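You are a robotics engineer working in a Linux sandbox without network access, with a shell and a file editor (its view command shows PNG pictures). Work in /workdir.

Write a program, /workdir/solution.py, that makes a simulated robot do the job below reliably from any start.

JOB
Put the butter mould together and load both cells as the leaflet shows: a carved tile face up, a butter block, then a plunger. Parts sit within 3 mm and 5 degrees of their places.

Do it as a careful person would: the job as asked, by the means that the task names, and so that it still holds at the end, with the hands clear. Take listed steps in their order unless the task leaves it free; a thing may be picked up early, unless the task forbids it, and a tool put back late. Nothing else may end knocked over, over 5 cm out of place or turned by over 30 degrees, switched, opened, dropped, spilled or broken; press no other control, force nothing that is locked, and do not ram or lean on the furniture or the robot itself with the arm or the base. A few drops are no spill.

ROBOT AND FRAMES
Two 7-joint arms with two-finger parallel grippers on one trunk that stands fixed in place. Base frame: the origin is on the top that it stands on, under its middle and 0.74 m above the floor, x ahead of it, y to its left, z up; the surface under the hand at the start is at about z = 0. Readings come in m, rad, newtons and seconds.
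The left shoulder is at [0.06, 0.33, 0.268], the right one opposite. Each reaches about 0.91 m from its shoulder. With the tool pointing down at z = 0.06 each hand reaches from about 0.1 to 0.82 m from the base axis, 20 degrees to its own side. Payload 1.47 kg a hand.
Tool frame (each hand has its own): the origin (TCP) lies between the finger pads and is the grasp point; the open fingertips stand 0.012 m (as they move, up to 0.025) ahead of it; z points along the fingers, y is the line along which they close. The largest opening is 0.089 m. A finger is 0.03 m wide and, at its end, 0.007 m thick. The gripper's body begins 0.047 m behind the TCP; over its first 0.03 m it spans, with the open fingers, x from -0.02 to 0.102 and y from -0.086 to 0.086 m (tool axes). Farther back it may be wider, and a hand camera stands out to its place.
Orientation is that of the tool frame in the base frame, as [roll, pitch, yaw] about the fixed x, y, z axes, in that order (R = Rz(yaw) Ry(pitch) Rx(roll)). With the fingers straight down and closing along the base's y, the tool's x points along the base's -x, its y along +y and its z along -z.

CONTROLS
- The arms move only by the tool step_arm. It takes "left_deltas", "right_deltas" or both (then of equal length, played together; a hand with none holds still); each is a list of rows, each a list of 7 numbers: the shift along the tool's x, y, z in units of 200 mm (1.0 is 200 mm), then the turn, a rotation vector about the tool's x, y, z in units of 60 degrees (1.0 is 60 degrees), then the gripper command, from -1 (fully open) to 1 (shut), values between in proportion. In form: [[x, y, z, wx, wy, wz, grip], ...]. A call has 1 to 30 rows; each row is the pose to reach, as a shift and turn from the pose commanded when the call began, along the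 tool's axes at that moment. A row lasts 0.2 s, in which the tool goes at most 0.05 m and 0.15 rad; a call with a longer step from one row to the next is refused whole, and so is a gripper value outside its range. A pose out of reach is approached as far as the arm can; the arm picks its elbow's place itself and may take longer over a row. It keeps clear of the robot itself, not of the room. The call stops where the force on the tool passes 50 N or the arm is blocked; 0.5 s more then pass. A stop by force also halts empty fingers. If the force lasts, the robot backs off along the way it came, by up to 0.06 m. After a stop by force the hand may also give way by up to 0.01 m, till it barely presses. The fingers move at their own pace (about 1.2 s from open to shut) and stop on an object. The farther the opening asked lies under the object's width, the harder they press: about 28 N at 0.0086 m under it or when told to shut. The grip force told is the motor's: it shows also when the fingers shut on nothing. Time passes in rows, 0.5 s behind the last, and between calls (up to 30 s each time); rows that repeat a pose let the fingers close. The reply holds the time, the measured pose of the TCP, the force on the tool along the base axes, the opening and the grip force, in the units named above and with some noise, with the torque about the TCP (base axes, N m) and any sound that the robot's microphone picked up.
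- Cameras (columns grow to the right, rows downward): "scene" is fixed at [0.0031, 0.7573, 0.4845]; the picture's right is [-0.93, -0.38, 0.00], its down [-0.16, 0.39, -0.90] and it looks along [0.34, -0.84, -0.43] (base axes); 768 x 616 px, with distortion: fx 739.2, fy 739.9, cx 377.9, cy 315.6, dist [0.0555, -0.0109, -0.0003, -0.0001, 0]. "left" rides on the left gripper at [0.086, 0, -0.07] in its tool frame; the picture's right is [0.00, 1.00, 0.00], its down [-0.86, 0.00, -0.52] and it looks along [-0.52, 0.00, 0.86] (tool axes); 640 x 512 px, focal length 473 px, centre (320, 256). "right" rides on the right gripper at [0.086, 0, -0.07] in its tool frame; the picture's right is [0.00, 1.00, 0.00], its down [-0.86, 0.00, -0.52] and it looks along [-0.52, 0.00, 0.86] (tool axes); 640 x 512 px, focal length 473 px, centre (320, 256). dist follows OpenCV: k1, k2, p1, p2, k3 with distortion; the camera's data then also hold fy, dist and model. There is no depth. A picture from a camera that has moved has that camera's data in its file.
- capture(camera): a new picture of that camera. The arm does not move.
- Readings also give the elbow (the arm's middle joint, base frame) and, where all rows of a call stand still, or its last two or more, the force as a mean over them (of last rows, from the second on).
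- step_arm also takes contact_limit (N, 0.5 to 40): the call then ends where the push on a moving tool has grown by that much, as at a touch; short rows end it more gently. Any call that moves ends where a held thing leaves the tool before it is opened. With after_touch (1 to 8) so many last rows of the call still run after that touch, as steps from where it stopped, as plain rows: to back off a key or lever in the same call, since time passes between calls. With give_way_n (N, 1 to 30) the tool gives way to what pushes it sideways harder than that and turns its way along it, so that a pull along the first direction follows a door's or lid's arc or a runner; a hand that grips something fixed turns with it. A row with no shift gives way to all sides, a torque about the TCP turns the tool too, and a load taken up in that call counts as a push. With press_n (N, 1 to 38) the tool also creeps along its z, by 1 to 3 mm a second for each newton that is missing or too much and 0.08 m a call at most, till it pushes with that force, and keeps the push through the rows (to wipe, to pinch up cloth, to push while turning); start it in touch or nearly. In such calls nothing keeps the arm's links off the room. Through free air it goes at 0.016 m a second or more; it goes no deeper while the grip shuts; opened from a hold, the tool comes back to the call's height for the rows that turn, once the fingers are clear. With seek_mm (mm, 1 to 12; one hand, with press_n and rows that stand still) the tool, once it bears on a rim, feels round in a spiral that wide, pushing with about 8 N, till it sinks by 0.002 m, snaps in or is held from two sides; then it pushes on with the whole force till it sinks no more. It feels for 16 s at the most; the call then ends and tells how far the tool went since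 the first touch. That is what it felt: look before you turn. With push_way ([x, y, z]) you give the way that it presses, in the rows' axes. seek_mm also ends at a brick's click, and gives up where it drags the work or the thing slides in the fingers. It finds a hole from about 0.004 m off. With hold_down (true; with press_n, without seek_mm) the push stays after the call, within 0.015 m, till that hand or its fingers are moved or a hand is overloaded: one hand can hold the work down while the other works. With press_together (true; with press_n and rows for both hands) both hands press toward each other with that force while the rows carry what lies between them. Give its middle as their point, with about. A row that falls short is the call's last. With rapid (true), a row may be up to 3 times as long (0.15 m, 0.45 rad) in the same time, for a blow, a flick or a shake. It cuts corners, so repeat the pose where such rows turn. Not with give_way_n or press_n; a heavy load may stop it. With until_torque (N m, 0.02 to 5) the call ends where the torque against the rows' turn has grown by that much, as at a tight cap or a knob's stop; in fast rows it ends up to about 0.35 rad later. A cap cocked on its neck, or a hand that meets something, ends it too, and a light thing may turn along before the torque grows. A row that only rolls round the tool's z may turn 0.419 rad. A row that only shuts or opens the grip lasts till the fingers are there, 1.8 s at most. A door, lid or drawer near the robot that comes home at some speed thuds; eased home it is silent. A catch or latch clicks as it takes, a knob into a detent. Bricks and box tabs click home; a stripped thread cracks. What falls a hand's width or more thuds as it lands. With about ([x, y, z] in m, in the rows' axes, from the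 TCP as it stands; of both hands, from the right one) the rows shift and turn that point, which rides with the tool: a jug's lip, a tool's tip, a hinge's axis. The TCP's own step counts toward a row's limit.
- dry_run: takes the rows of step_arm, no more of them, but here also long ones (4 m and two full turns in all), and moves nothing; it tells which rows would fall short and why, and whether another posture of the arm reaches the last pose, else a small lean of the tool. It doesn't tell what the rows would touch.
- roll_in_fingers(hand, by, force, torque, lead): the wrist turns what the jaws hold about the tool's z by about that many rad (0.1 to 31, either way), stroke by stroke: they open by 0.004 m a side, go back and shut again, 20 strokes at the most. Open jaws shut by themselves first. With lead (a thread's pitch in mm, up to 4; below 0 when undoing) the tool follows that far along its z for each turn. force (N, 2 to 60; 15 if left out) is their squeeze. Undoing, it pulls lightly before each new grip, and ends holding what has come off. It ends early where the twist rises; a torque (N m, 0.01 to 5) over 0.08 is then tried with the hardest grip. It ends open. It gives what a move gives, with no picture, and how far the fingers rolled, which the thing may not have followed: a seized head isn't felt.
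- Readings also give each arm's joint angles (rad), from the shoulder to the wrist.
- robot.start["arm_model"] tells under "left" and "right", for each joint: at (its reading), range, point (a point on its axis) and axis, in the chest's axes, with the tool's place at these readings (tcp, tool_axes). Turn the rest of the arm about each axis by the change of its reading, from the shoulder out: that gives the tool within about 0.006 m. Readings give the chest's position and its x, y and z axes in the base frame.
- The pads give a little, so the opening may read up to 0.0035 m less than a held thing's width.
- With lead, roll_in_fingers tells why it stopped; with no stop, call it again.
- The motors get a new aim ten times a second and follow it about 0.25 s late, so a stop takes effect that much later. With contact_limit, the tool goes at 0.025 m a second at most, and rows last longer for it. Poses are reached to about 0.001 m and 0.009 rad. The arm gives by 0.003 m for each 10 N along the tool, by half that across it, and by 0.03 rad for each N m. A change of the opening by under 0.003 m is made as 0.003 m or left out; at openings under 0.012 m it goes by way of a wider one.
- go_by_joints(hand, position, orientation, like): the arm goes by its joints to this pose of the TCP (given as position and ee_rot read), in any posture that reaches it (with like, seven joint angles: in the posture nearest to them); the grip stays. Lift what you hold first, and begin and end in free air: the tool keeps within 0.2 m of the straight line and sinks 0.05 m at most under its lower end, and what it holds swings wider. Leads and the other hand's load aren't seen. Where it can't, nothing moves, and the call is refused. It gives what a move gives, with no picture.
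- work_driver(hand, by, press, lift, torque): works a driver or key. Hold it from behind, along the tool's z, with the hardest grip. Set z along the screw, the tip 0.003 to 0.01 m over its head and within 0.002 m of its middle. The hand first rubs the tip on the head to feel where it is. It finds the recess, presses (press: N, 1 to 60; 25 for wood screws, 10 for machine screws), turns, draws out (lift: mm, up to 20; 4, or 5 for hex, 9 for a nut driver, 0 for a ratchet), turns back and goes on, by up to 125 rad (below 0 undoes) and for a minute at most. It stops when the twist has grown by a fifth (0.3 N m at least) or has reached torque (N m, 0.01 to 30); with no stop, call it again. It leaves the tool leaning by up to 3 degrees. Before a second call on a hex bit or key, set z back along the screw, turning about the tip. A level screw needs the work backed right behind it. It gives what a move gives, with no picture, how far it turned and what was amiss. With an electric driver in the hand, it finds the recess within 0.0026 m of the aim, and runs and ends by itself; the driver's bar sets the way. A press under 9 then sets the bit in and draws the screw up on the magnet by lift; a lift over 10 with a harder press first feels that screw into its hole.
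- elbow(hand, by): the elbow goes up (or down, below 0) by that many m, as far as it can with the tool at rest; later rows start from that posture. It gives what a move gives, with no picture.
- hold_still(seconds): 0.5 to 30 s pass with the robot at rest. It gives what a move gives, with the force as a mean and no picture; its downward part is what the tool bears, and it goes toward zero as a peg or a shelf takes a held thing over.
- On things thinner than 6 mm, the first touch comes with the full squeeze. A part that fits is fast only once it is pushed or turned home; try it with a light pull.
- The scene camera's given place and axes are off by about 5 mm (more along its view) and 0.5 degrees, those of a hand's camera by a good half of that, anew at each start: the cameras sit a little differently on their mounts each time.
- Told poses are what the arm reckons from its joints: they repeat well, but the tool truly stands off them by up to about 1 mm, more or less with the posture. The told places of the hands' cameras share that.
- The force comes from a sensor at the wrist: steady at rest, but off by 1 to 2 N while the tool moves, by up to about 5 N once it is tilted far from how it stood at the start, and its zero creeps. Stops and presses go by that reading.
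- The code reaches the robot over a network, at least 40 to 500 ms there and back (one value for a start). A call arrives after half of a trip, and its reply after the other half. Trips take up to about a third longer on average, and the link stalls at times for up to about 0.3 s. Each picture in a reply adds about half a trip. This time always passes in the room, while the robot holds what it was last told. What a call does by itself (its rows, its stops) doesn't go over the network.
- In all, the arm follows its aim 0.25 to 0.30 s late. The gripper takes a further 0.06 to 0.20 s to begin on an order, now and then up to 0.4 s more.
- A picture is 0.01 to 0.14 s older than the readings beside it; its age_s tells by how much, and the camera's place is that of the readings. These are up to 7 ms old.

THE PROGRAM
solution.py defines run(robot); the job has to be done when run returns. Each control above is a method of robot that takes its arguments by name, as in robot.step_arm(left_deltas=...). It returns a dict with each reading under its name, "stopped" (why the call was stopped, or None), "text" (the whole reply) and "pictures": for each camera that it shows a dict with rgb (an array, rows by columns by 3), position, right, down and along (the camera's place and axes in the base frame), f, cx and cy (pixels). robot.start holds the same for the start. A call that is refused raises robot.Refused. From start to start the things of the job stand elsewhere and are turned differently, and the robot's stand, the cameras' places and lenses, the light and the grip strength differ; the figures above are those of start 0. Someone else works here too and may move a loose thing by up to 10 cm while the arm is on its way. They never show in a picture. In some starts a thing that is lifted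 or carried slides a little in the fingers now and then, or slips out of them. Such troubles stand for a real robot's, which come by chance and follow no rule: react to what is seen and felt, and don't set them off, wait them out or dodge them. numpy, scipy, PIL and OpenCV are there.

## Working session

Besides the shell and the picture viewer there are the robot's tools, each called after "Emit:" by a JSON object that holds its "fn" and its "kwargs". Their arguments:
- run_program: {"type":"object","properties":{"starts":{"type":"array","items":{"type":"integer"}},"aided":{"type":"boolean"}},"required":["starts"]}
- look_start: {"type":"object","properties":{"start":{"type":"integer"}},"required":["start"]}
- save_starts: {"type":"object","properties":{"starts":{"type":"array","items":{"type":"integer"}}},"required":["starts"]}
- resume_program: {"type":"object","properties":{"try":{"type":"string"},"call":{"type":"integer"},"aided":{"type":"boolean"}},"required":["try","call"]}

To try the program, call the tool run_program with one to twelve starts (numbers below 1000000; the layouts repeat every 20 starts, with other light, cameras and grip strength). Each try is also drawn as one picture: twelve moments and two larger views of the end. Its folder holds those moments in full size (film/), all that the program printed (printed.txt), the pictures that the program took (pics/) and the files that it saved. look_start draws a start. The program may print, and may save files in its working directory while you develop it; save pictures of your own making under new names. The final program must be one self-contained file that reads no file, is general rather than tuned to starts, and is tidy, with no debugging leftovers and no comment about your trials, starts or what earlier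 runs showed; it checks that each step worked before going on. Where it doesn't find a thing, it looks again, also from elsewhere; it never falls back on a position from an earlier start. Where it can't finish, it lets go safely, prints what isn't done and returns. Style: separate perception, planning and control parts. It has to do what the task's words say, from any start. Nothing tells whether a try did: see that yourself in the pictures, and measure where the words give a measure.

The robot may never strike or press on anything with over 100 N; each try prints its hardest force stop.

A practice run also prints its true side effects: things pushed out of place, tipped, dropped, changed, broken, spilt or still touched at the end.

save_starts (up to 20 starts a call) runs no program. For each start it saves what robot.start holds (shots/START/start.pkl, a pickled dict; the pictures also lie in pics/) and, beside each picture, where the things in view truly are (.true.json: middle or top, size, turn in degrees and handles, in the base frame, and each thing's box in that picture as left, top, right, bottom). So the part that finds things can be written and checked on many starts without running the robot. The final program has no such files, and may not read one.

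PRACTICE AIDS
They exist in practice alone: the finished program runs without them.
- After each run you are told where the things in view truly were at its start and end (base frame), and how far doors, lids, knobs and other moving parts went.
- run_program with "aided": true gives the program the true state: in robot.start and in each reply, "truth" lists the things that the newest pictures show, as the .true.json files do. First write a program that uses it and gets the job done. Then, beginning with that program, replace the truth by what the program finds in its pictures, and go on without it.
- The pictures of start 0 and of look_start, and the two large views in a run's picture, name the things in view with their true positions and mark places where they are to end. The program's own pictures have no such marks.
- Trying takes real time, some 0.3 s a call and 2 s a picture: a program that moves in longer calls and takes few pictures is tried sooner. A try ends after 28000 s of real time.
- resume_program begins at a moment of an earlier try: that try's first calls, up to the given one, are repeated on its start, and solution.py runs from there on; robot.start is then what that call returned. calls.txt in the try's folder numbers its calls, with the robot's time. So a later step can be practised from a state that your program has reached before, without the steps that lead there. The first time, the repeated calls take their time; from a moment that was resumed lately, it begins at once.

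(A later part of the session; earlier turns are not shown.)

View /workdir/tmp/m1.png

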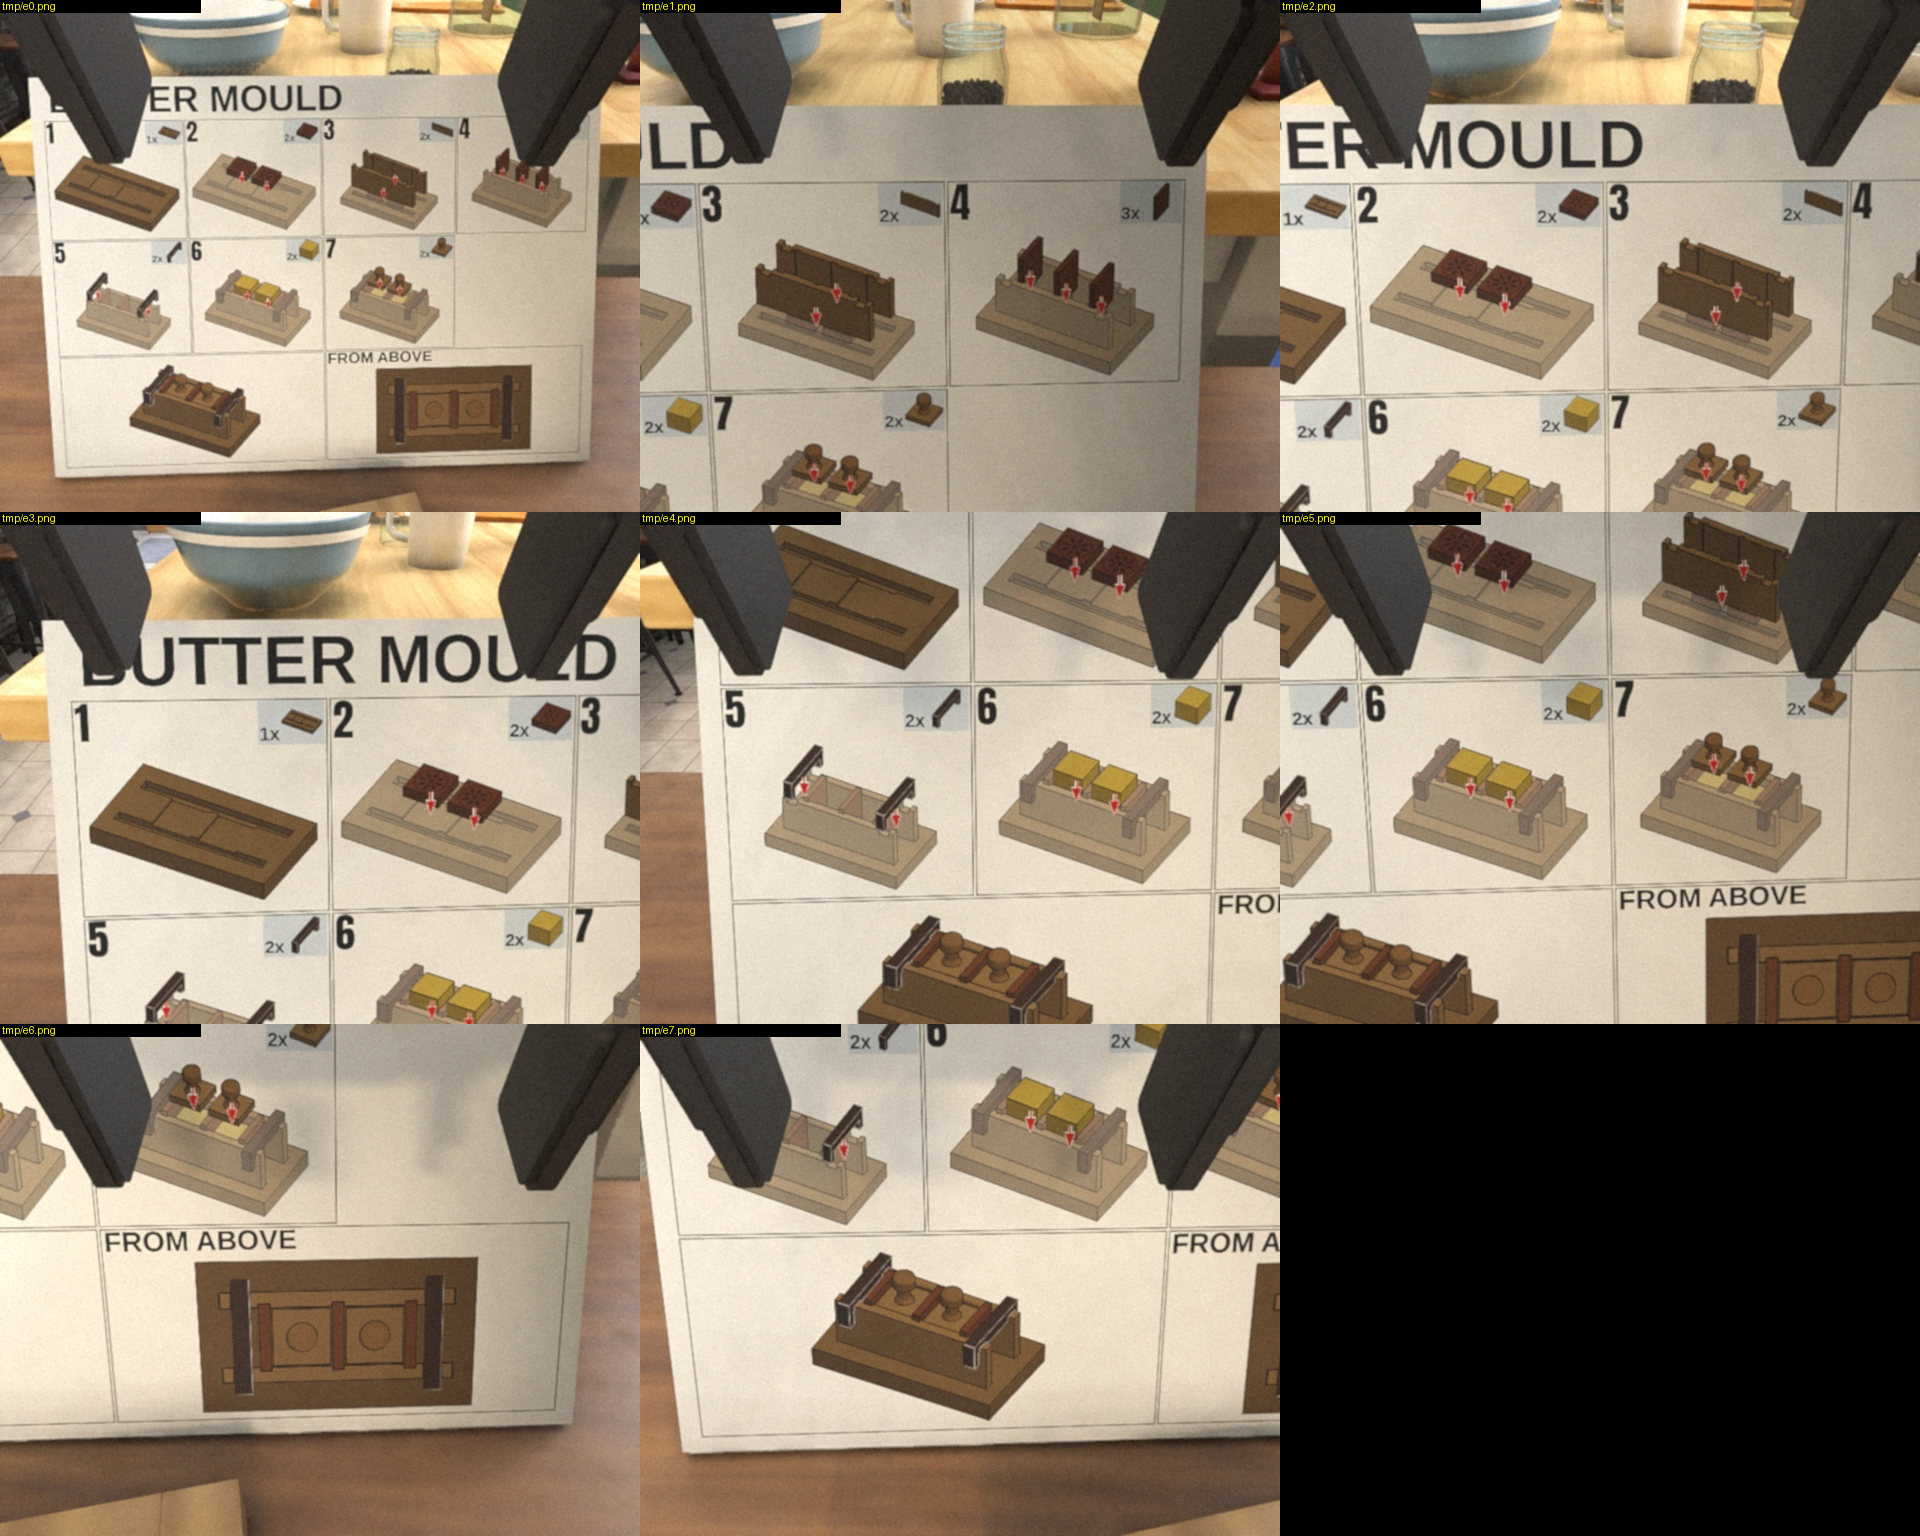

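View /workdir/tmp/m2.png

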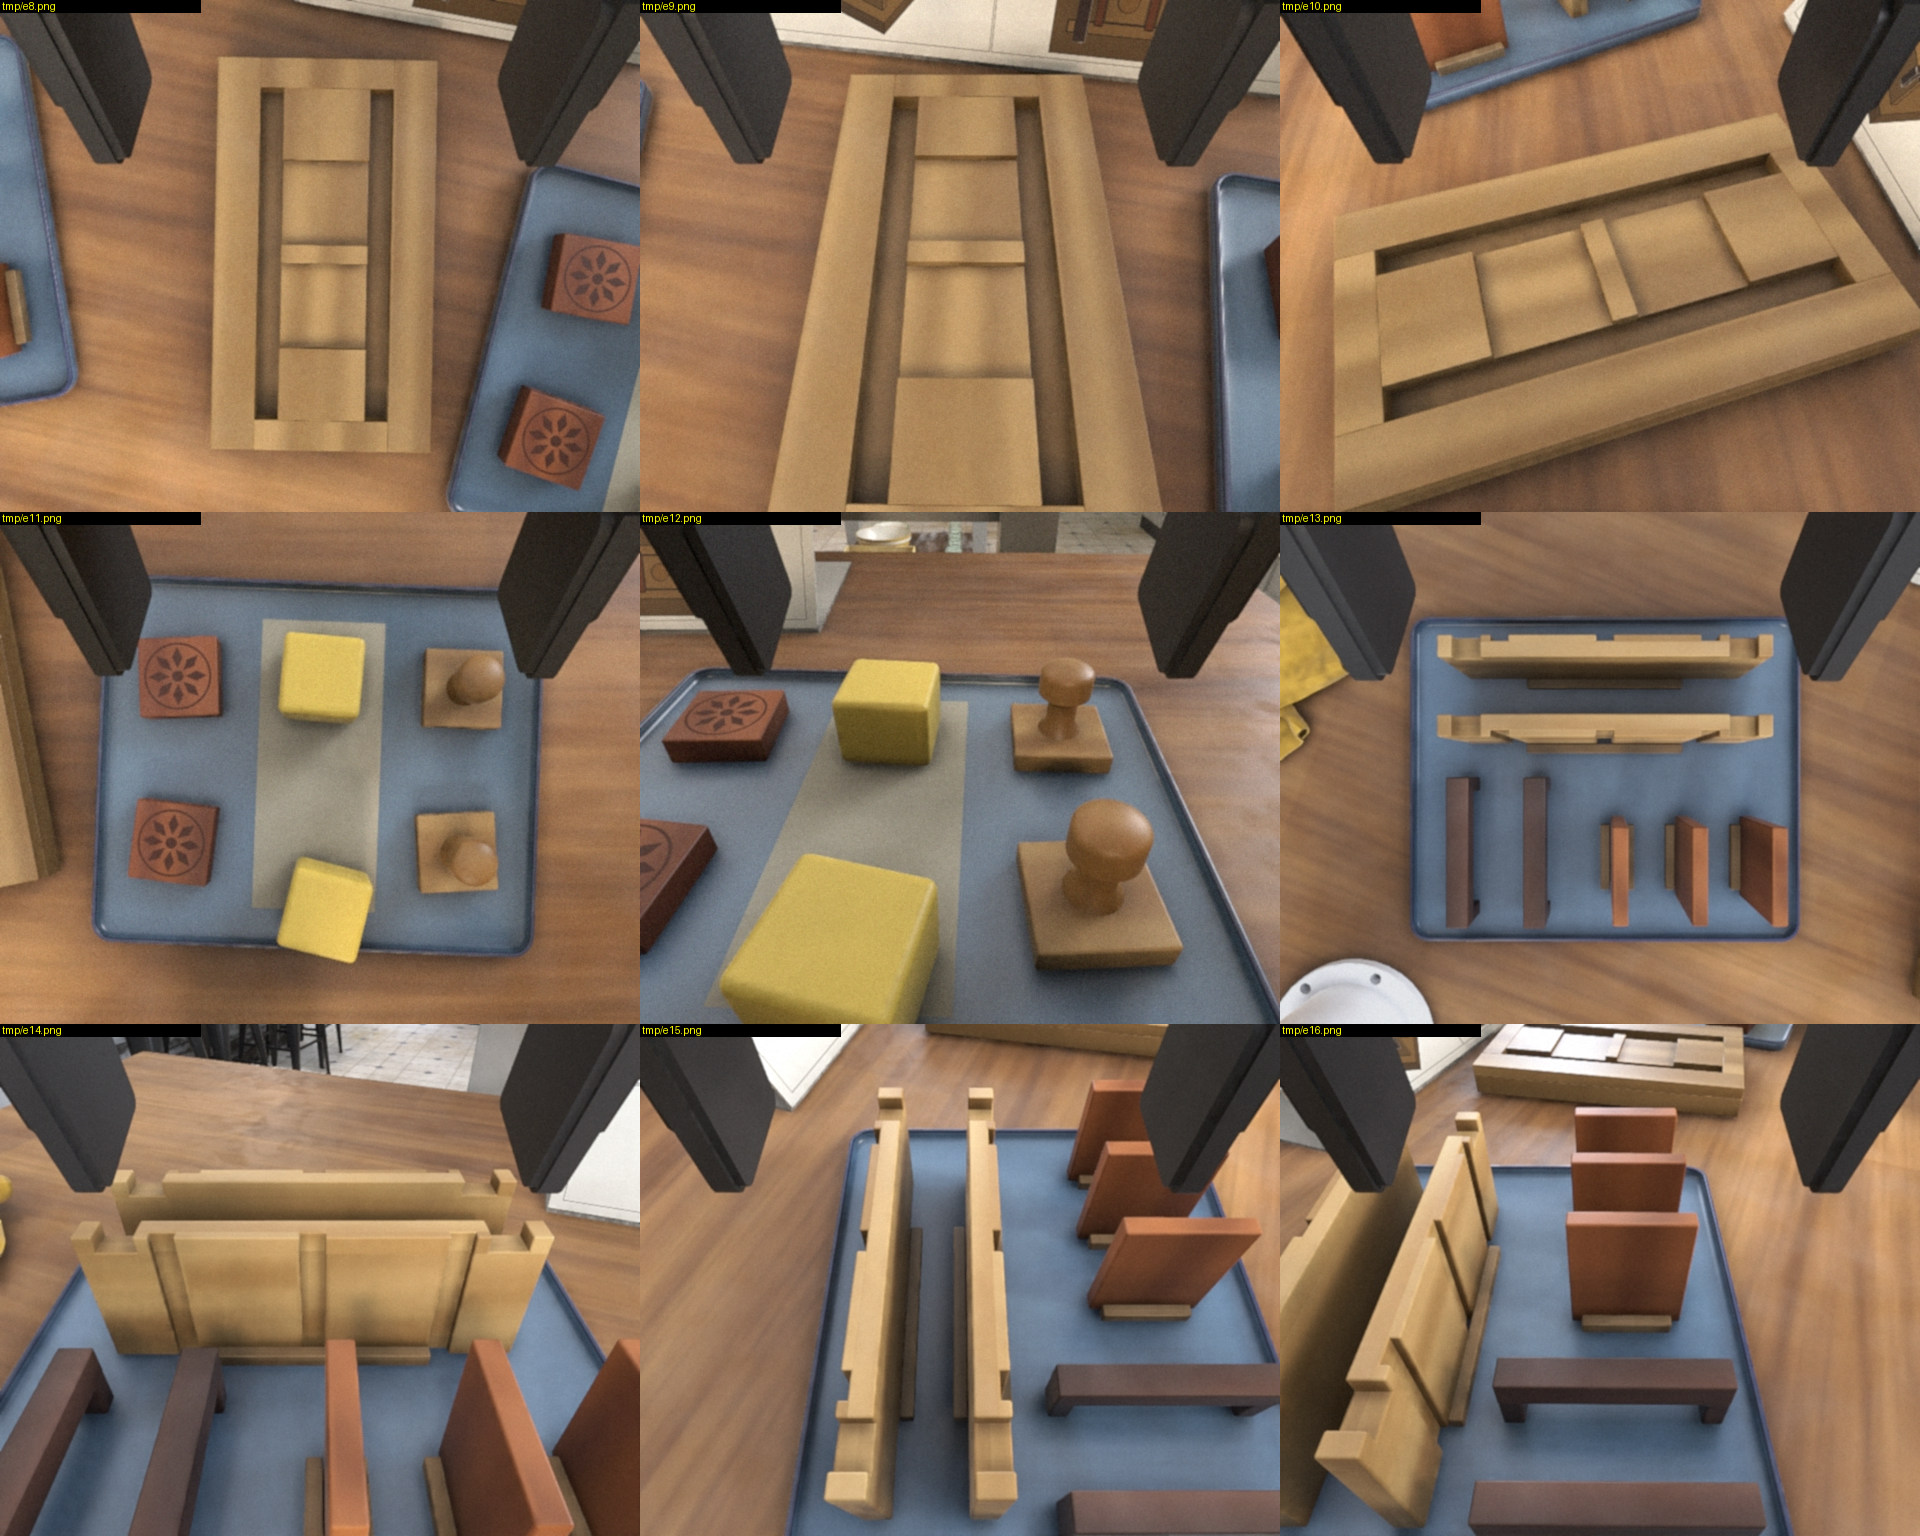

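```bash
cd /workdir; cat > tmp/util.py <<'E'
import json,glob,numpy as np,cv2
from PIL import Image
def load(f):
    d=json.load(open(f[:-4]+'.json'))
    for k in ('position','right','down','along'): d[k]=np.array(d[k])
    d['rgb']=np.array(Image.open(f).convert('RGB'))
    return d
def proj(d,P):
    Q=(P-d['position'])@np.array([d['right'],d['down'],d['along']]).T
    return Q[...,:2]/Q[...,2:]*d['f']+[d['cx'],d['cy']]
def rect(d,o,ex,ey,xr,yr,s=5,grid=10):
    xs=np.arange(xr[0]*s,xr[1]*s+1)/s; ys=np.arange(yr[1]*s,yr[0]*s-1,-1)/s
    X,Y=np.meshgrid(xs,ys)
    P=np.array(o)+X[...,None]*np.array(ex)/1000+Y[...,None]*np.array(ey)/1000
    uv=proj(d,P).astype(np.float32)
    im=cv2.remap(d['rgb'],uv[...,0],uv[...,1],cv2.INTER_CUBIC)
    for x in range(int(np.ceil(xr[0]/grid))*grid,int(xr[1])+1,grid):
        c=int((x-xr[0])*s); im[::6,c]=(0,255,255); cv2.putText(im,str(x),(c+2,12),0,0.35,(255,255,255))
    for y in range(int(np.ceil(yr[0]/grid))*grid,int(yr[1])+1,grid):
        r=int((yr[1]-y)*s); im[r,::6]=(0,255,255); cv2.putText(im,str(y),(2,r-2),0,0.35,(255,255,255))
    return im
def axes(deg):
    a=np.radians(deg); return np.array([np.cos(a),np.sin(a),0]),np.array([-np.sin(a),np.cos(a),0])
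E
python3 - <<'E'
import sys; sys.path.insert(0,'tmp')
from util import *
P='runs/003_start0/pics/'
ex,ey=axes(12)
a=rect(load(P+'024_right.png'),[0.394,-0.105,0.03],ex,ey,(-135,135),(-75,75),5)
ex,ey=axes(112)
b=rect(load(P+'042_left.png'),np.array([0.357,0.237,0.004])+ey*0.007,-ex,[0,0,1],(-135,135),(-5,90),5)
c=rect(load(P+'040_left.png'),np.array([0.357,0.237,0.08]),-ex,-ey,(-135,135),(-15,65),5)
Image.fromarray(np.vstack([a,b,c])).save('tmp/m1.png')
E
```

```text
(no output)
```

View /workdir/tmp/m1.png

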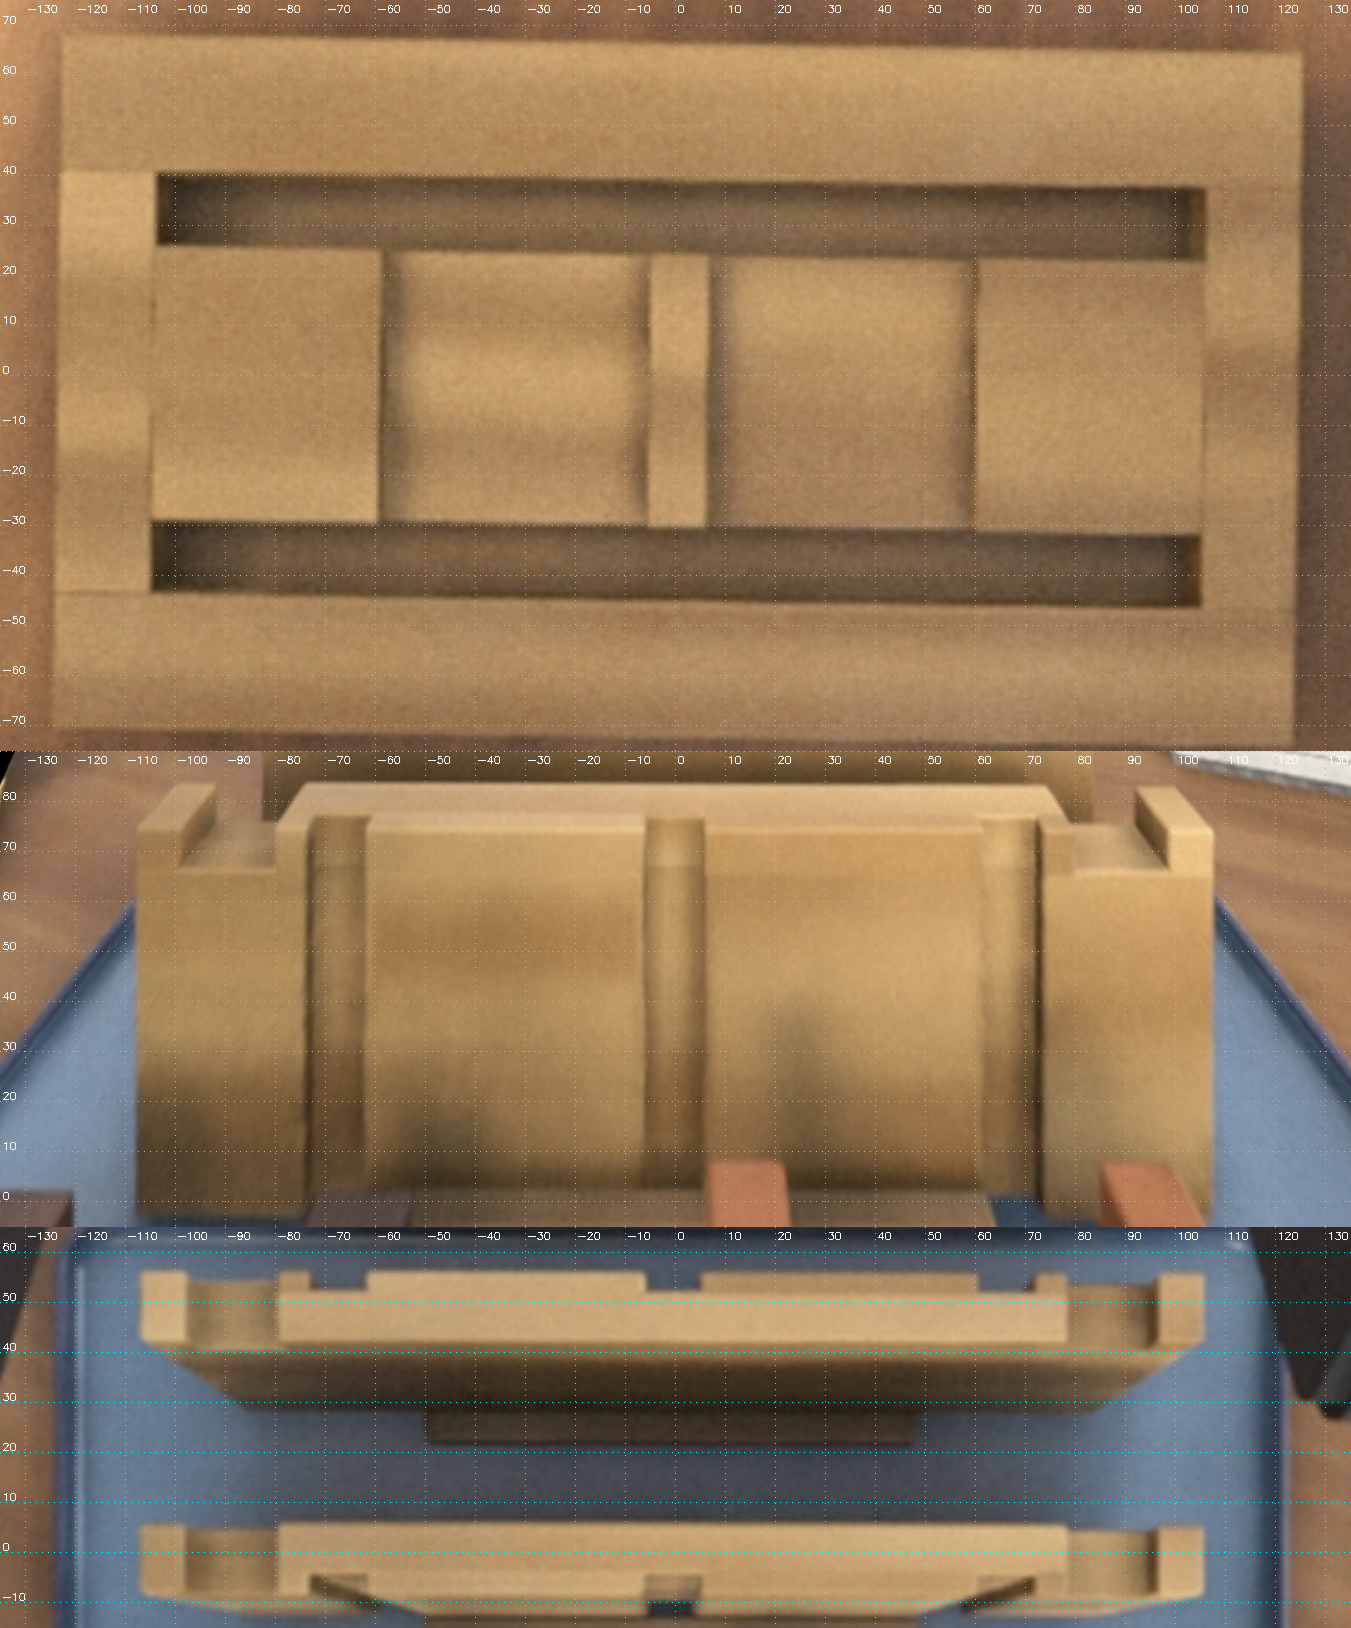

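```bash
cd /workdir; cat > tmp/explore_head.py <<'E'
import numpy as np, pickle
from scipy.spatial.transform import Rotation as Rot
CAM=np.array([0.086,0,-0.07]); TILT=np.arctan2(0.5177,0.8556)
d=np.radians
def down(yaw,pitch=0.0):
    return Rot.from_euler('z',yaw).as_matrix()@Rot.from_euler('y',-pitch).as_matrix()@np.diag([-1.,1,-1])
class Arm:
    def __init__(s,robot,side):
        s.r=robot;s.side=side;s.last=robot.start;s.grip=-1;s.n=0
    def pose(s):
        return np.array(s.last[s.side+'_position']),Rot.from_euler('xyz',s.last[s.side+'_ee_rot']).as_matrix()
    def err(s,p,R):
        p0,R0=s.pose()
        return (p0-p)*1000,np.degrees(Rot.from_matrix(R0@R.T).as_rotvec())
    def step(s,p,R,hold=0,gain=1,**kw):
        p0,R0=s.pose()
        d=gain*R0.T@(np.array(p)-p0); w=gain*Rot.from_matrix(R0.T@R).as_rotvec()
        n=int(max(np.linalg.norm(d)/0.04,np.linalg.norm(w)/0.13))+1
        rows=[[*(d*k/n/0.2),*(w*k/n/np.radians(60)),s.grip] for k in range(1,min(n,30)+1)]
        rows+=[rows[-1]]*hold
        s.last=s.r.step_arm(**{s.side+'_deltas':rows[:30]},**kw)
        if s.last['stopped']: print('STOP',s.last['stopped'])
    def move(s,p,R,**kw):
        for it in range(3):
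            s.step(p,R,**kw)
            e,w=s.err(p,R)
            if np.linalg.norm(e)<3 and np.linalg.norm(w)<1.5 or s.last['stopped']: break
        else: print('short',np.round(p,3),e.round(1),w.round(1),s.last[s.side+'_joint angles'])
    def snap(s,name):
        s.last=s.r.hold_still(seconds=0.5)
        r=s.r.capture(camera=s.side)
        pic=r['pictures'][s.side]; pic['read']={k:v for k,v in s.last.items() if k.startswith(s.side)}; pic['side']=s.side; pic['truth']=r.get('truth')
        pickle.dump(pic,open(f'v_{name}_{s.side}_{s.n:02d}.pkl','wb')); s.n+=1
    def look(s,target,dist,yaw,off_vertical,name='x'):
        R=down(yaw,off_vertical-TILT)
        al=R@np.array([-0.5177,0,0.8556])
        c=np.array(target)-al*dist
        s.move(c-R@CAM,R)
        s.snap(name)
E
cat tmp/explore_head.py > solution.py; cat >> solution.py <<'E'
def run(robot):
    L=Arm(robot,'left');R=Arm(robot,'right')
    R.move([0.36,-0.4,0.3],down(0))
    for p,h in [([0.39,-0.1,0.2],12),([0.39,-0.1,0.15],12),([0.39,-0.1,0.14],12),([0.391,-0.1,0.14],12),([0.391,-0.1005,0.14],12.3),([0.35,-0.05,0.14],102),([0.35,-0.05,0.12],102)]:
        p=np.array(p);Rt=down(d(h))
        for k in range(5):
            L.step(p,Rt)
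            e,w=L.err(p,Rt); print(k,e.round(1),w.round(2),L.last['left_contact_force'],end=' | ')
            if k==0:
                L.last=robot.hold_still(seconds=1); e,w=L.err(p,Rt); print('after hold',e.round(1),w.round(2),end='')
            print()
    B=[0.394,-0.105,0.03]
    for h in (192,147,102,57,12,-33):
        L.look(B,0.27,d(h),d(31),'base')
    for h in (12,57,102):
        L.look(B,0.27,d(h),d(0),'base')
    L.look(B,0.25,d(102),d(55),'base')
    L.look(B,0.25,d(12),d(55),'base')
    L.move([0.35,0.15,0.25],down(d(22)))
    W=[0.33,0.23,0.04]
    L.look(W,0.3,d(22),d(0),'wall')
    L.look(W,0.3,d(22),d(31),'wall')
    L.look([0.357,0.237,0.05],0.22,d(22),d(50),'wall')
    L.look(W,0.3,d(67),d(31),'wall')
    L.look(W,0.3,d(112),d(31),'wall')
    L.look([0.27,0.2,0.04],0.22,d(112),d(45),'wall')
    L.look([0.25,0.27,0.03],0.22,d(112),d(0),'wall')
    L.look(W,0.3,d(202),d(31),'wall')
    L.look(W,0.3,d(292),d(31),'wall')
    L.look([0.24,0.29,0.02],0.2,d(292),d(50),'wall')
    P=[0.36,-0.38,0.02]
    for h,o in ((0,0),(0,31),(-45,31),(-90,31),(-90,0),(-135,31),(-180,31),(-270,31)):
        R.look(P,0.27,d(h),d(o),'print')
    R.look([0.412,-0.474,0.03],0.16,d(-270),d(60),'print')
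    R.look([0.36,-0.38,0.02],0.27,d(-180),d(31),'print')
    R.look([0.36,-0.38,0.02],0.27,d(-90),d(31),'print')
    R.move([0.45,-0.1,0.25],down(0,d(20)))
    for g in (-1,-0.5,-0.17,0.3,0.68,1):
        R.grip=g; R.step(*R.pose(),hold=6); R.snap('finger'); print(g,R.last['right_grip_width'],R.last['right_gripper_force'])
E
```

```text
(no output)
```

Emit:
{"fn": "run_program", "kwargs": {"starts": [0]}}

```text
start 0: the program ran to its end; ended at 229 s after 161 calls; force stops 0; side effects: none; picture: runs/004_start0/film.png
truly, at the start (base frame, m): mould base middle [0.394, -0.105, 0.015], turned 12.0 degrees; long mould wall middle [0.403, 0.256, 0.042], turned -68.0 degrees; long mould wall middle [0.357, 0.237, 0.042], turned 112.0 degrees; cross board middle [0.272, 0.192, 0.041], turned -68.0 degrees; cross board middle [0.291, 0.146, 0.041], turned -68.0 degrees; cross board middle [0.31, 0.1, 0.041], turned -68.0 degrees; mould yoke middle [0.237, 0.302, 0.022], turned -68.0 degrees; mould yoke middle [0.257, 0.251, 0.022], turned -68.0 degrees; carved tile middle [0.418, -0.284, 0.012], turned -88.0 degrees; butter block middle [0.415, -0.379, 0.024], turned -95.0 degrees; butter plunger middle [0.412, -0.474, 0.03], turned -92.0 degrees; carved tile middle [0.308, -0.28, 0.012], turned -97.0 degrees; butter block middle [0.267, -0.382, 0.024], turned 76.0 degrees; butter plunger middle [0.302, -0.47, 0.03], turned -87.0 degrees; mould leaflet middle [0.658, -0.083, 0.133], turned -88.0 degrees; print tray middle [0.359, -0.377, 0.006], turned -92.0 degrees
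truly, at the end (base frame, m): mould base middle [0.394, -0.105, 0.015], turned 12.0 degrees; long mould wall middle [0.403, 0.256, 0.042], turned -68.0 degrees; long mould wall middle [0.357, 0.237, 0.042], turned 112.0 degrees; cross board middle [0.272, 0.192, 0.041], turned -68.0 degrees; cross board middle [0.291, 0.146, 0.041], turned -68.0 degrees; cross board middle [0.31, 0.1, 0.041], turned -68.0 degrees; mould yoke middle [0.237, 0.302, 0.022], turned -68.0 degrees; mould yoke middle [0.257, 0.251, 0.022], turned -68.0 degrees; carved tile middle [0.308, -0.28, 0.012], turned -97.0 degrees; butter block middle [0.267, -0.382, 0.024], turned 76.0 degrees; butter plunger middle [0.302, -0.47, 0.03], turned -87.0 degrees; wall tray middle [0.324, 0.224, 0.006], turned -68.0 degrees; mould leaflet middle [0.658, -0.083, 0.133], turned -88.0 degrees; print tray middle [0.359, -0.377, 0.006], turned -92.0 degrees
.2 -0.3 -0.4] [-0.11  0.09 -0.11]
1 [0.6 1.1 0.6] [-0.11  0.09 -0.11] [0.0, -0.1, -0.2] | 
2 [-0.2 -0.4 -0.7] [ 0.11 -0.39 -0.11] [-0.1, -0.1, -0.1] | 
3 [ 0.  -0.2  0.5] [-0.11  0.09  0.35] [0.2, 0.0, -0.4] | 
4 [-0.2 -0.4  0.5] [ 0.33  0.25 -0.11] [0.0, 0.0, 0.2] | 
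0 [ 0.  -0.6 -0.5] [-0.11  0.09 -0.11] [-0.1, -0.4, 0.4] | after hold [-0.1  0.2 -0.4] [-0.11  0.09 -0.11]
1 [-0.2  0.2 -0.6] [ 0.05 -0.4  -0.11] [0.2, -0.2, 0.1] | 
2 [ 0.5 -0.7  0.5] [-0.11  0.09  0.41] [0.2, -0.1, -0.2] | 
3 [0.1 0.2 0.4] [-0.11  0.09 -0.11] [0.1, -0.3, -0.5] | 
4 [-0.3  0.4 -0.8] [-0.05  0.11 -0.11] [0.2, 0.1, 0.0] | 
0 [-0.2  0.  -0.2] [ 0.25 -0.18 -0.11] [0.2, -0.1, -0.2] | after hold [-0.3 -0.1 -0.1] [ 0.26 -0.24  0.01]
1 [ 0.8  0.3 -0.1] [0.05 0.19 0.01] [0.1, -0.3, -0.2] | 
2 [-0.1 -0.2  1.2] [ 0.05  0.19 -0.11] [-0.2, -0.2, 0.0] | 
3 [-0.2 -0.2  0. ] [-0.23 -0.46 -0.11] [0.1, -0.4, -0.2] | 
4 [-0.1  0.  -1. ] [0.16 0.21 0.47] [0.0, -0.3, -0.1] | 
0 [-0.1  0.4 -0.1] [0.05 0.19 0.01] [-0.5, 0.0, -0.2] | after hold [-0.2  0.4 -0.2] [0.05 0.19 0.01]
1 [-0.1 -0.6  0.9] [-0.17 -0.45 -0.11] [-0.1, 0.2, 0.0] | 
2 [ 0.8  1.  -0.3] [0.03 0.3  0.01] [-0.1, -0.2, -0.1] | 
3 [-0.2 -0.8 -0.2] [ 0.05  0.19 -0.11] [0.3, -0.3, -0.1] | 
4 [ 0.2  0.6 -0.3] [ 0.26 -0.24 -0.11] [0.0, -0.2, 0.0] | 
0 [-0.4 -0.3  0.8] [-0.39  0.03  0.17] [0.3, -0.1, -0.1] | after hold [-0.3 -0.2  0.7] [-0.39  0.03  0.11]
1 [-0.3 -0.2 -0.5] [0.15 0.27 0.11] [0.2, 0.0, 0.0] | 
2 [0.5 0.  0.7] [-0.23 -0.46  0.11] [-0.1, 0.2, -0.1] | 
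3 [-0.5 -0.3 -0.3] [ 0.03  0.3  -0.41] [0.0, -0.2, 0.0] | 
4 [ 0.6  0.1 -0.3] [ 0.26 -0.24  0.11] [-0.1, -0.1, 0.0] | 
0 [-0.2  0.4  0.4] [0.11 0.05 0.42] [0.4, 0.0, -0.1] | after hold [-0.2  0.   0.4] [0.12 0.   0.19]
1 [-0.2  0.4 -1. ] [-0.37 -0.17 -0.32] [0.1, -0.1, -0.1] | 
2 [-0.4  0.3  0.7] [0.1  0.06 0.19] [0.4, -0.2, 0.0] | 
3 [ 0.  -0.6 -0.5] [0.1  0.06 0.19] [0.2, 0.0, 0.0] | 
4 [-0.1  0.3  0.7] [ 0.11  0.05 -0.32] [-0.2, -0.3, 0.0] | 
0 [ 0.1 -0.3 -0.7] [-0.04  0.2   0.19] [-0.1, -0.1, 0.2] | after hold [ 0.2 -0.3  0. ] [-0.04  0.2   0.19]
1 [ 0.2 -0.3  0. ] [-0.04  0.2   0.19] [0.2, -0.1, 0.1] | 
2 [-0.3  0.4 -0.1] [ 0.08 -0.37 -0.32] [0.0, 0.0, 0.2] | 
3 [ 0.2 -0.1 -0.2] [-0.04  0.2   0.19] [0.1, -0.2, 0.1] | 
4 [ 0.2 -0.1 -0.1] [-0.02  0.09  0.19] [0.1, 0.1, 0.2] | 
short [ 0.414 -0.201  0.144] [-3.3 11.5  2.6] [-3.6 -0.8  0.2] [0.958, 1.203, 0.354, 0.38, -0.428, 1.916, -0.288]
-1 0.0887 0.0
-0.5 0.0668 0.0
-0.17 0.052 0.0
0.3 0.0308 0.0
0.68 0.0139 0.1
1 0.0 22.5
```

```bash
cd /workdir; mkdir -p data; ls runs/004_start0/*.pkl | wc -l; cp runs/004_start0/*.pkl data/; head -3 runs/004_start0/printed.txt; cat tmp/explore_head.py > solution.py; cat >> solution.py <<'E'
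def run(robot):
    L=Arm(robot,'left')
    L.move([0.36,0.1,0.2],down(d(30)))
    def rel(name,steps,**kw):
        L.last=robot.hold_still(seconds=0.5)
        p0,R0=L.pose(); print(name)
        for s in steps:
            s=np.array(s,float)
            row=[*(s[:3]/200),*(s[3:]/60),-1]
            L.last=robot.step_arm(left_deltas=[row,row],**kw)
            p,R=L.pose()
            print('  ',s.tolist(),'->',(R0.T@(p-p0)*1000).round(2),np.degrees(Rot.from_matrix(R0.T@R).as_rotvec()).round(2))
    rel('x small',[[0.25,0,0,0,0,0]]*8)
    rel('y mixed',[[0,a,0,0,0,0] for a in (3.3,-3.0,3.3,-3.0,10.4,-10,0.7,0.7)])
    rel('rz small',[[0,0,0,0,0,0.12]]*8)
    rel('rz mixed',[[0,0,0,0,0,a] for a in (2.2,-2,2.2,-2,5.3,-5.1)])
    rel('x small with z',[[0.25,0,a,0,0,0.12] for a in (5,-5,5,-5,5,-5)])
    rel('contact limit',[[0.25,0,a,0,0,0.12] for a in (5,-5,5,-5)],contact_limit=5)
    rel('about',[[0,0,0,0,0,0.5]]*4,about=[0.02,0,0])
E
```

```text
38
0 [-0.3 -0.7 -0.4] [-0.11  0.09 -0.11] [-0.2, 0.3, 0.1] | after hold [-0.2 -0.3 -0.4] [-0.11  0.09 -0.11]
1 [0.6 1.1 0.6] [-0.11  0.09 -0.11] [0.0, -0.1, -0.2] | 
2 [-0.2 -0.4 -0.7] [ 0.11 -0.39 -0.11] [-0.1, -0.1, -0.1] | 
```

Emit:
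{"fn": "run_program", "kwargs": {"starts": [0], "aided": true}}

```text
start 0: the program ran to its end; ended at 68 s after 52 calls; force stops 0; side effects: none; picture: runs/005_start0/film.png
truly, at the start (base frame, m): mould base middle [0.394, -0.105, 0.015], turned 12.0 degrees; long mould wall middle [0.403, 0.256, 0.042], turned -68.0 degrees; long mould wall middle [0.357, 0.237, 0.042], turned 112.0 degrees; cross board middle [0.272, 0.192, 0.041], turned -68.0 degrees; cross board middle [0.291, 0.146, 0.041], turned -68.0 degrees; cross board middle [0.31, 0.1, 0.041], turned -68.0 degrees; mould yoke middle [0.237, 0.302, 0.022], turned -68.0 degrees; mould yoke middle [0.257, 0.251, 0.022], turned -68.0 degrees; carved tile middle [0.418, -0.284, 0.012], turned -88.0 degrees; butter block middle [0.415, -0.379, 0.024], turned -95.0 degrees; butter plunger middle [0.412, -0.474, 0.03], turned -92.0 degrees; carved tile middle [0.308, -0.28, 0.012], turned -97.0 degrees; butter block middle [0.267, -0.382, 0.024], turned 76.0 degrees; butter plunger middle [0.302, -0.47, 0.03], turned -87.0 degrees; mould leaflet middle [0.658, -0.083, 0.133], turned -88.0 degrees; print tray middle [0.359, -0.377, 0.006], turned -92.0 degrees
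truly, at the end (base frame, m): mould base middle [0.394, -0.105, 0.015], turned 12.0 degrees; long mould wall middle [0.403, 0.256, 0.042], turned -68.0 degrees; long mould wall middle [0.357, 0.237, 0.042], turned 112.0 degrees; cross board middle [0.272, 0.192, 0.041], turned -68.0 degrees; cross board middle [0.291, 0.146, 0.041], turned -68.0 degrees; cross board middle [0.31, 0.1, 0.041], turned -68.0 degrees; mould yoke middle [0.237, 0.302, 0.022], turned -68.0 degrees; mould yoke middle [0.257, 0.251, 0.022], turned -68.0 degrees; carved tile middle [0.418, -0.284, 0.012], turned -88.0 degrees; butter block middle [0.415, -0.379, 0.024], turned -95.0 degrees; butter plunger middle [0.412, -0.474, 0.03], turned -92.0 degrees; carved tile middle [0.308, -0.28, 0.012], turned -97.0 degrees; butter block middle [0.267, -0.382, 0.024], turned 76.0 degrees; butter plunger middle [0.302, -0.47, 0.03], turned -87.0 degrees; wall tray middle [0.324, 0.224, 0.006], turned -68.0 degrees; print tray middle [0.359, -0.377, 0.006], turned -92.0 degrees
0.0, 3.3, 0.0, 0.0, 0.0, 0.0] -> [0.59 2.99 0.2 ] [0. 0. 0.]
   [0.0, -3.0, 0.0, 0.0, 0.0, 0.0] -> [ 0.1  -0.17  0.1 ] [0. 0. 0.]
   [0.0, 10.4, 0.0, 0.0, 0.0, 0.0] -> [ 0.64 10.52  0.18] [0. 0. 0.]
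   [0.0, -10.0, 0.0, 0.0, 0.0, 0.0] -> [0.69 1.21 0.2 ] [0. 0. 0.]
   [0.0, 0.7, 0.0, 0.0, 0.0, 0.0] -> [0.68 1.43 0.2 ] [0. 0. 0.]
   [0.0, 0.7, 0.0, 0.0, 0.0, 0.0] -> [0.42 2.09 0.6 ] [0. 0. 0.]
rz small
   [0.0, 0.0, 0.0, 0.0, 0.0, 0.12] -> [0. 0. 0.] [0. 0. 0.]
   [0.0, 0.0, 0.0, 0.0, 0.0, 0.12] -> [0. 0. 0.] [0. 0. 0.]
   [0.0, 0.0, 0.0, 0.0, 0.0, 0.12] -> [0. 0. 0.] [0. 0. 0.]
   [0.0, 0.0, 0.0, 0.0, 0.0, 0.12] -> [-0.   0.   0.1] [-0.   -0.06  0.52]
   [0.0, 0.0, 0.0, 0.0, 0.0, 0.12] -> [0. 0. 0.] [-0.   -0.06  0.52]
   [0.0, 0.0, 0.0, 0.0, 0.0, 0.12] -> [0. 0. 0.] [-0.   -0.06  0.52]
   [0.0, 0.0, 0.0, 0.0, 0.0, 0.12] -> [0. 0. 0.] [-0.   -0.06  0.52]
   [0.0, 0.0, 0.0, 0.0, 0.0, 0.12] -> [-0.   0.   0.1] [0.06 0.   0.97]
rz mixed
   [0.0, 0.0, 0.0, 0.0, 0.0, 2.2] -> [-0.   0.   0.1] [-0.06  0.    2.23]
   [0.0, 0.0, 0.0, 0.0, 0.0, -2.0] -> [0.04 0.14 0.1 ] [-0.06  0.    0.23]
   [0.0, 0.0, 0.0, 0.0, 0.0, 2.2] -> [ 0.18  0.09 -1.3 ] [-0.06  0.01  2.41]
   [0.0, 0.0, 0.0, 0.0, 0.0, -2.0] -> [ 0.04  0.13 -0.5 ] [0.06 0.   0.52]
   [0.0, 0.0, 0.0, 0.0, 0.0, 5.3] -> [ 0.13  0.18 -0.4 ] [-0.07  0.01  5.67]
   [0.0, 0.0, 0.0, 0.0, 0.0, -5.1] -> [ 0.08  0.27 -0.3 ] [-0.06  0.    0.52]
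x small with z
   [0.25, 0.0, 5.0, 0.0, 0.0, 0.12] -> [-0.31 -0.27  4.6 ] [0. 0. 0.]
   [0.25, 0.0, -5.0, 0.0, 0.0, 0.12] -> [ 0.04  0.14 -0.2 ] [0. 0. 0.]
   [0.25, 0.0, 5.0, 0.0, 0.0, 0.12] -> [0.79 0.21 4.2 ] [0.11 0.   0.46]
   [0.25, 0.0, -5.0, 0.0, 0.0, 0.12] -> [ 0.71  0.16 -0.3 ] [0.11 0.   0.46]
   [0.25, 0.0, 5.0, 0.0, 0.0, 0.12] -> [ 0.62 -0.11  4.2 ] [0.11 0.   0.46]
   [0.25, 0.0, -5.0, 0.0, 0.0, 0.12] -> [0.57 0.2  0.2 ] [0.11 0.   0.46]
contact limit
   [0.25, 0.0, 5.0, 0.0, 0.0, 0.12] -> [ 1.07 -0.09  4.3 ] [-0.    0.    0.57]
   [0.25, 0.0, -5.0, 0.0, 0.0, 0.12] -> [ 1.12 -0.2  -0.1 ] [-0.    0.    0.57]
   [0.25, 0.0, 5.0, 0.0, 0.0, 0.12] -> [ 1.16 -0.27  3.8 ] [-0.    0.    0.57]
   [0.25, 0.0, -5.0, 0.0, 0.0, 0.12] -> [ 1.25 -0.02 -0.5 ] [-0.    0.    0.57]
about
   [0.0, 0.0, 0.0, 0.0, 0.0, 0.5] -> [-0.   0.   0.1] [-0.    0.    0.46]
   [0.0, 0.0, 0.0, 0.0, 0.0, 0.5] -> [-0.   0.   0.1] [-0.    0.    0.97]
   [0.0, 0.0, 0.0, 0.0, 0.0, 0.5] -> [-0.3  -1.17  0.1 ] [-0.    0.01  1.49]
   [0.0, 0.0, 0.0, 0.0, 0.0, 0.5] -> [-0.25 -1.03  0.1 ] [-0.    0.01  1.95]
```

```bash
cd /workdir; cat $(ls -d runs/* | tail -1)/printed.txt
```

```text
x small
   [0.25, 0.0, 0.0, 0.0, 0.0, 0.0] -> [ 0.  -0.  -0.1] [0. 0. 0.]
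   [0.25, 0.0, 0.0, 0.0, 0.0, 0.0] -> [ 0.  -0.  -0.1] [0. 0. 0.]
   [0.25, 0.0, 0.0, 0.0, 0.0, 0.0] -> [ 0.  -0.  -0.1] [0. 0. 0.]
   [0.25, 0.0, 0.0, 0.0, 0.0, 0.0] -> [0.88 0.28 0.1 ] [0. 0. 0.]
   [0.25, 0.0, 0.0, 0.0, 0.0, 0.0] -> [0.79 0.23 0.1 ] [0. 0. 0.]
   [0.25, 0.0, 0.0, 0.0, 0.0, 0.0] -> [0.79 0.23 0.1 ] [0. 0. 0.]
   [0.25, 0.0, 0.0, 0.0, 0.0, 0.0] -> [0.79 0.23 0.1 ] [0. 0. 0.]
   [0.25, 0.0, 0.0, 0.0, 0.0, 0.0] -> [0.74 0.31 0.1 ] [0. 0. 0.]
y mixed
   [0.0, 3.3, 0.0, 0.0, 0.0, 0.0] -> [ 0.63  3.13 -0.1 ] [0. 0. 0.]
   [0.0, -3.0, 0.0, 0.0, 0.0, 0.0] -> [0. 0. 0.] [0. 0. 0.]
   [0.0, 3.3, 0.0, 0.0, 0.0, 0.0] -> [0.59 2.99 0.2 ] [0. 0. 0.]
   [0.0, -3.0, 0.0, 0.0, 0.0, 0.0] -> [ 0.1  -0.17  0.1 ] [0. 0. 0.]
   [0.0, 10.4, 0.0, 0.0, 0.0, 0.0] -> [ 0.64 10.52  0.18] [0. 0. 0.]
   [0.0, -10.0, 0.0, 0.0, 0.0, 0.0] -> [0.69 1.21 0.2 ] [0. 0. 0.]
   [0.0, 0.7, 0.0, 0.0, 0.0, 0.0] -> [0.68 1.43 0.2 ] [0. 0. 0.]
   [0.0, 0.7, 0.0, 0.0, 0.0, 0.0] -> [0.42 2.09 0.6 ] [0. 0. 0.]
rz small
   [0.0, 0.0, 0.0, 0.0, 0.0, 0.12] -> [0. 0. 0.] [0. 0. 0.]
   [0.0, 0.0, 0.0, 0.0, 0.0, 0.12] -> [0. 0. 0.] [0. 0. 0.]
   [0.0, 0.0, 0.0, 0.0, 0.0, 0.12] -> [0. 0. 0.] [0. 0. 0.]
   [0.0, 0.0, 0.0, 0.0, 0.0, 0.12] -> [-0.   0.   0.1] [-0.   -0.06  0.52]
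   [0.0, 0.0, 0.0, 0.0, 0.0, 0.12] -> [0. 0. 0.] [-0.   -0.06  0.52]
   [0.0, 0.0, 0.0, 0.0, 0.0, 0.12] -> [0. 0. 0.] [-0.   -0.06  0.52]
   [0.0, 0.0, 0.0, 0.0, 0.0, 0.12] -> [0. 0. 0.] [-0.   -0.06  0.52]
   [0.0, 0.0, 0.0, 0.0, 0.0, 0.12] -> [-0.   0.   0.1] [0.06 0.   0.97]
rz mixed
   [0.0, 0.0, 0.0, 0.0, 0.0, 2.2] -> [-0.   0.   0.1] [-0.06  0.    2.23]
   [0.0, 0.0, 0.0, 0.0, 0.0, -2.0] -> [0.04 0.14 0.1 ] [-0.06  0.    0.23]
   [0.0, 0.0, 0.0, 0.0, 0.0, 2.2] -> [ 0.18  0.09 -1.3 ] [-0.06  0.01  2.41]
   [0.0, 0.0, 0.0, 0.0, 0.0, -2.0] -> [ 0.04  0.13 -0.5 ] [0.06 0.   0.52]
   [0.0, 0.0, 0.0, 0.0, 0.0, 5.3] -> [ 0.13  0.18 -0.4 ] [-0.07  0.01  5.67]
   [0.0, 0.0, 0.0, 0.0, 0.0, -5.1] -> [ 0.08  0.27 -0.3 ] [-0.06  0.    0.52]
x small with z
   [0.25, 0.0, 5.0, 0.0, 0.0, 0.12] -> [-0.31 -0.27  4.6 ] [0. 0. 0.]
   [0.25, 0.0, -5.0, 0.0, 0.0, 0.12] -> [ 0.04  0.14 -0.2 ] [0. 0. 0.]
   [0.25, 0.0, 5.0, 0.0, 0.0, 0.12] -> [0.79 0.21 4.2 ] [0.11 0.   0.46]
   [0.25, 0.0, -5.0, 0.0, 0.0, 0.12] -> [ 0.71  0.16 -0.3 ] [0.11 0.   0.46]
   [0.25, 0.0, 5.0, 0.0, 0.0, 0.12] -> [ 0.62 -0.11  4.2 ] [0.11 0.   0.46]
   [0.25, 0.0, -5.0, 0.0, 0.0, 0.12] -> [0.57 0.2  0.2 ] [0.11 0.   0.46]
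contact limit
   [0.25, 0.0, 5.0, 0.0, 0.0, 0.12] -> [ 1.07 -0.09  4.3 ] [-0.    0.    0.57]
   [0.25, 0.0, -5.0, 0.0, 0.0, 0.12] -> [ 1.12 -0.2  -0.1 ] [-0.    0.    0.57]
   [0.25, 0.0, 5.0, 0.0, 0.0, 0.12] -> [ 1.16 -0.27  3.8 ] [-0.    0.    0.57]
   [0.25, 0.0, -5.0, 0.0, 0.0, 0.12] -> [ 1.25 -0.02 -0.5 ] [-0.    0.    0.57]
about
   [0.0, 0.0, 0.0, 0.0, 0.0, 0.5] -> [-0.   0.   0.1] [-0.    0.    0.46]
   [0.0, 0.0, 0.0, 0.0, 0.0, 0.5] -> [-0.   0.   0.1] [-0.    0.    0.97]
   [0.0, 0.0, 0.0, 0.0, 0.0, 0.5] -> [-0.3  -1.17  0.1 ] [-0.    0.01  1.49]
   [0.0, 0.0, 0.0, 0.0, 0.0, 0.5] -> [-0.25 -1.03  0.1 ] [-0.    0.01  1.95]
```

```bash
cd /workdir; cat tmp/explore_head.py > solution.py; cat >> solution.py <<'E'
def run(robot):
    L=Arm(robot,'left')
    L.move([0.36,0.1,0.2],down(d(30)))
    rng=np.random.default_rng(0)
    out={}
    def rel(name,steps,**kw):
        L.last=robot.hold_still(seconds=1)
        rec=[(np.zeros(6),*L.pose(),L.last['left_joint angles'],*L.pose())]
        for s in steps:
            s=np.array(s,float)
            row=[*(s[:3]/200),*(s[3:]/60),-1]
            L.last=robot.step_arm(left_deltas=[row],**kw)
            early=L.pose()
            L.last=robot.hold_still(seconds=1.5)
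            rec.append((s,*L.pose(),L.last['left_joint angles'],*early))
        out[name]=rec
    def walk(n,a,b):
        P=np.hstack([rng.uniform(-a,a,(n,3)),rng.uniform(-b,b,(n,3))]); return np.diff(np.vstack([np.zeros(6),P]),axis=0)
    rel('pos',walk(40,6,0))
    rel('rot',walk(30,0,2.5))
    pickle.dump(out,open('servo.pkl','wb'))
E
```

```text
(no output)
```

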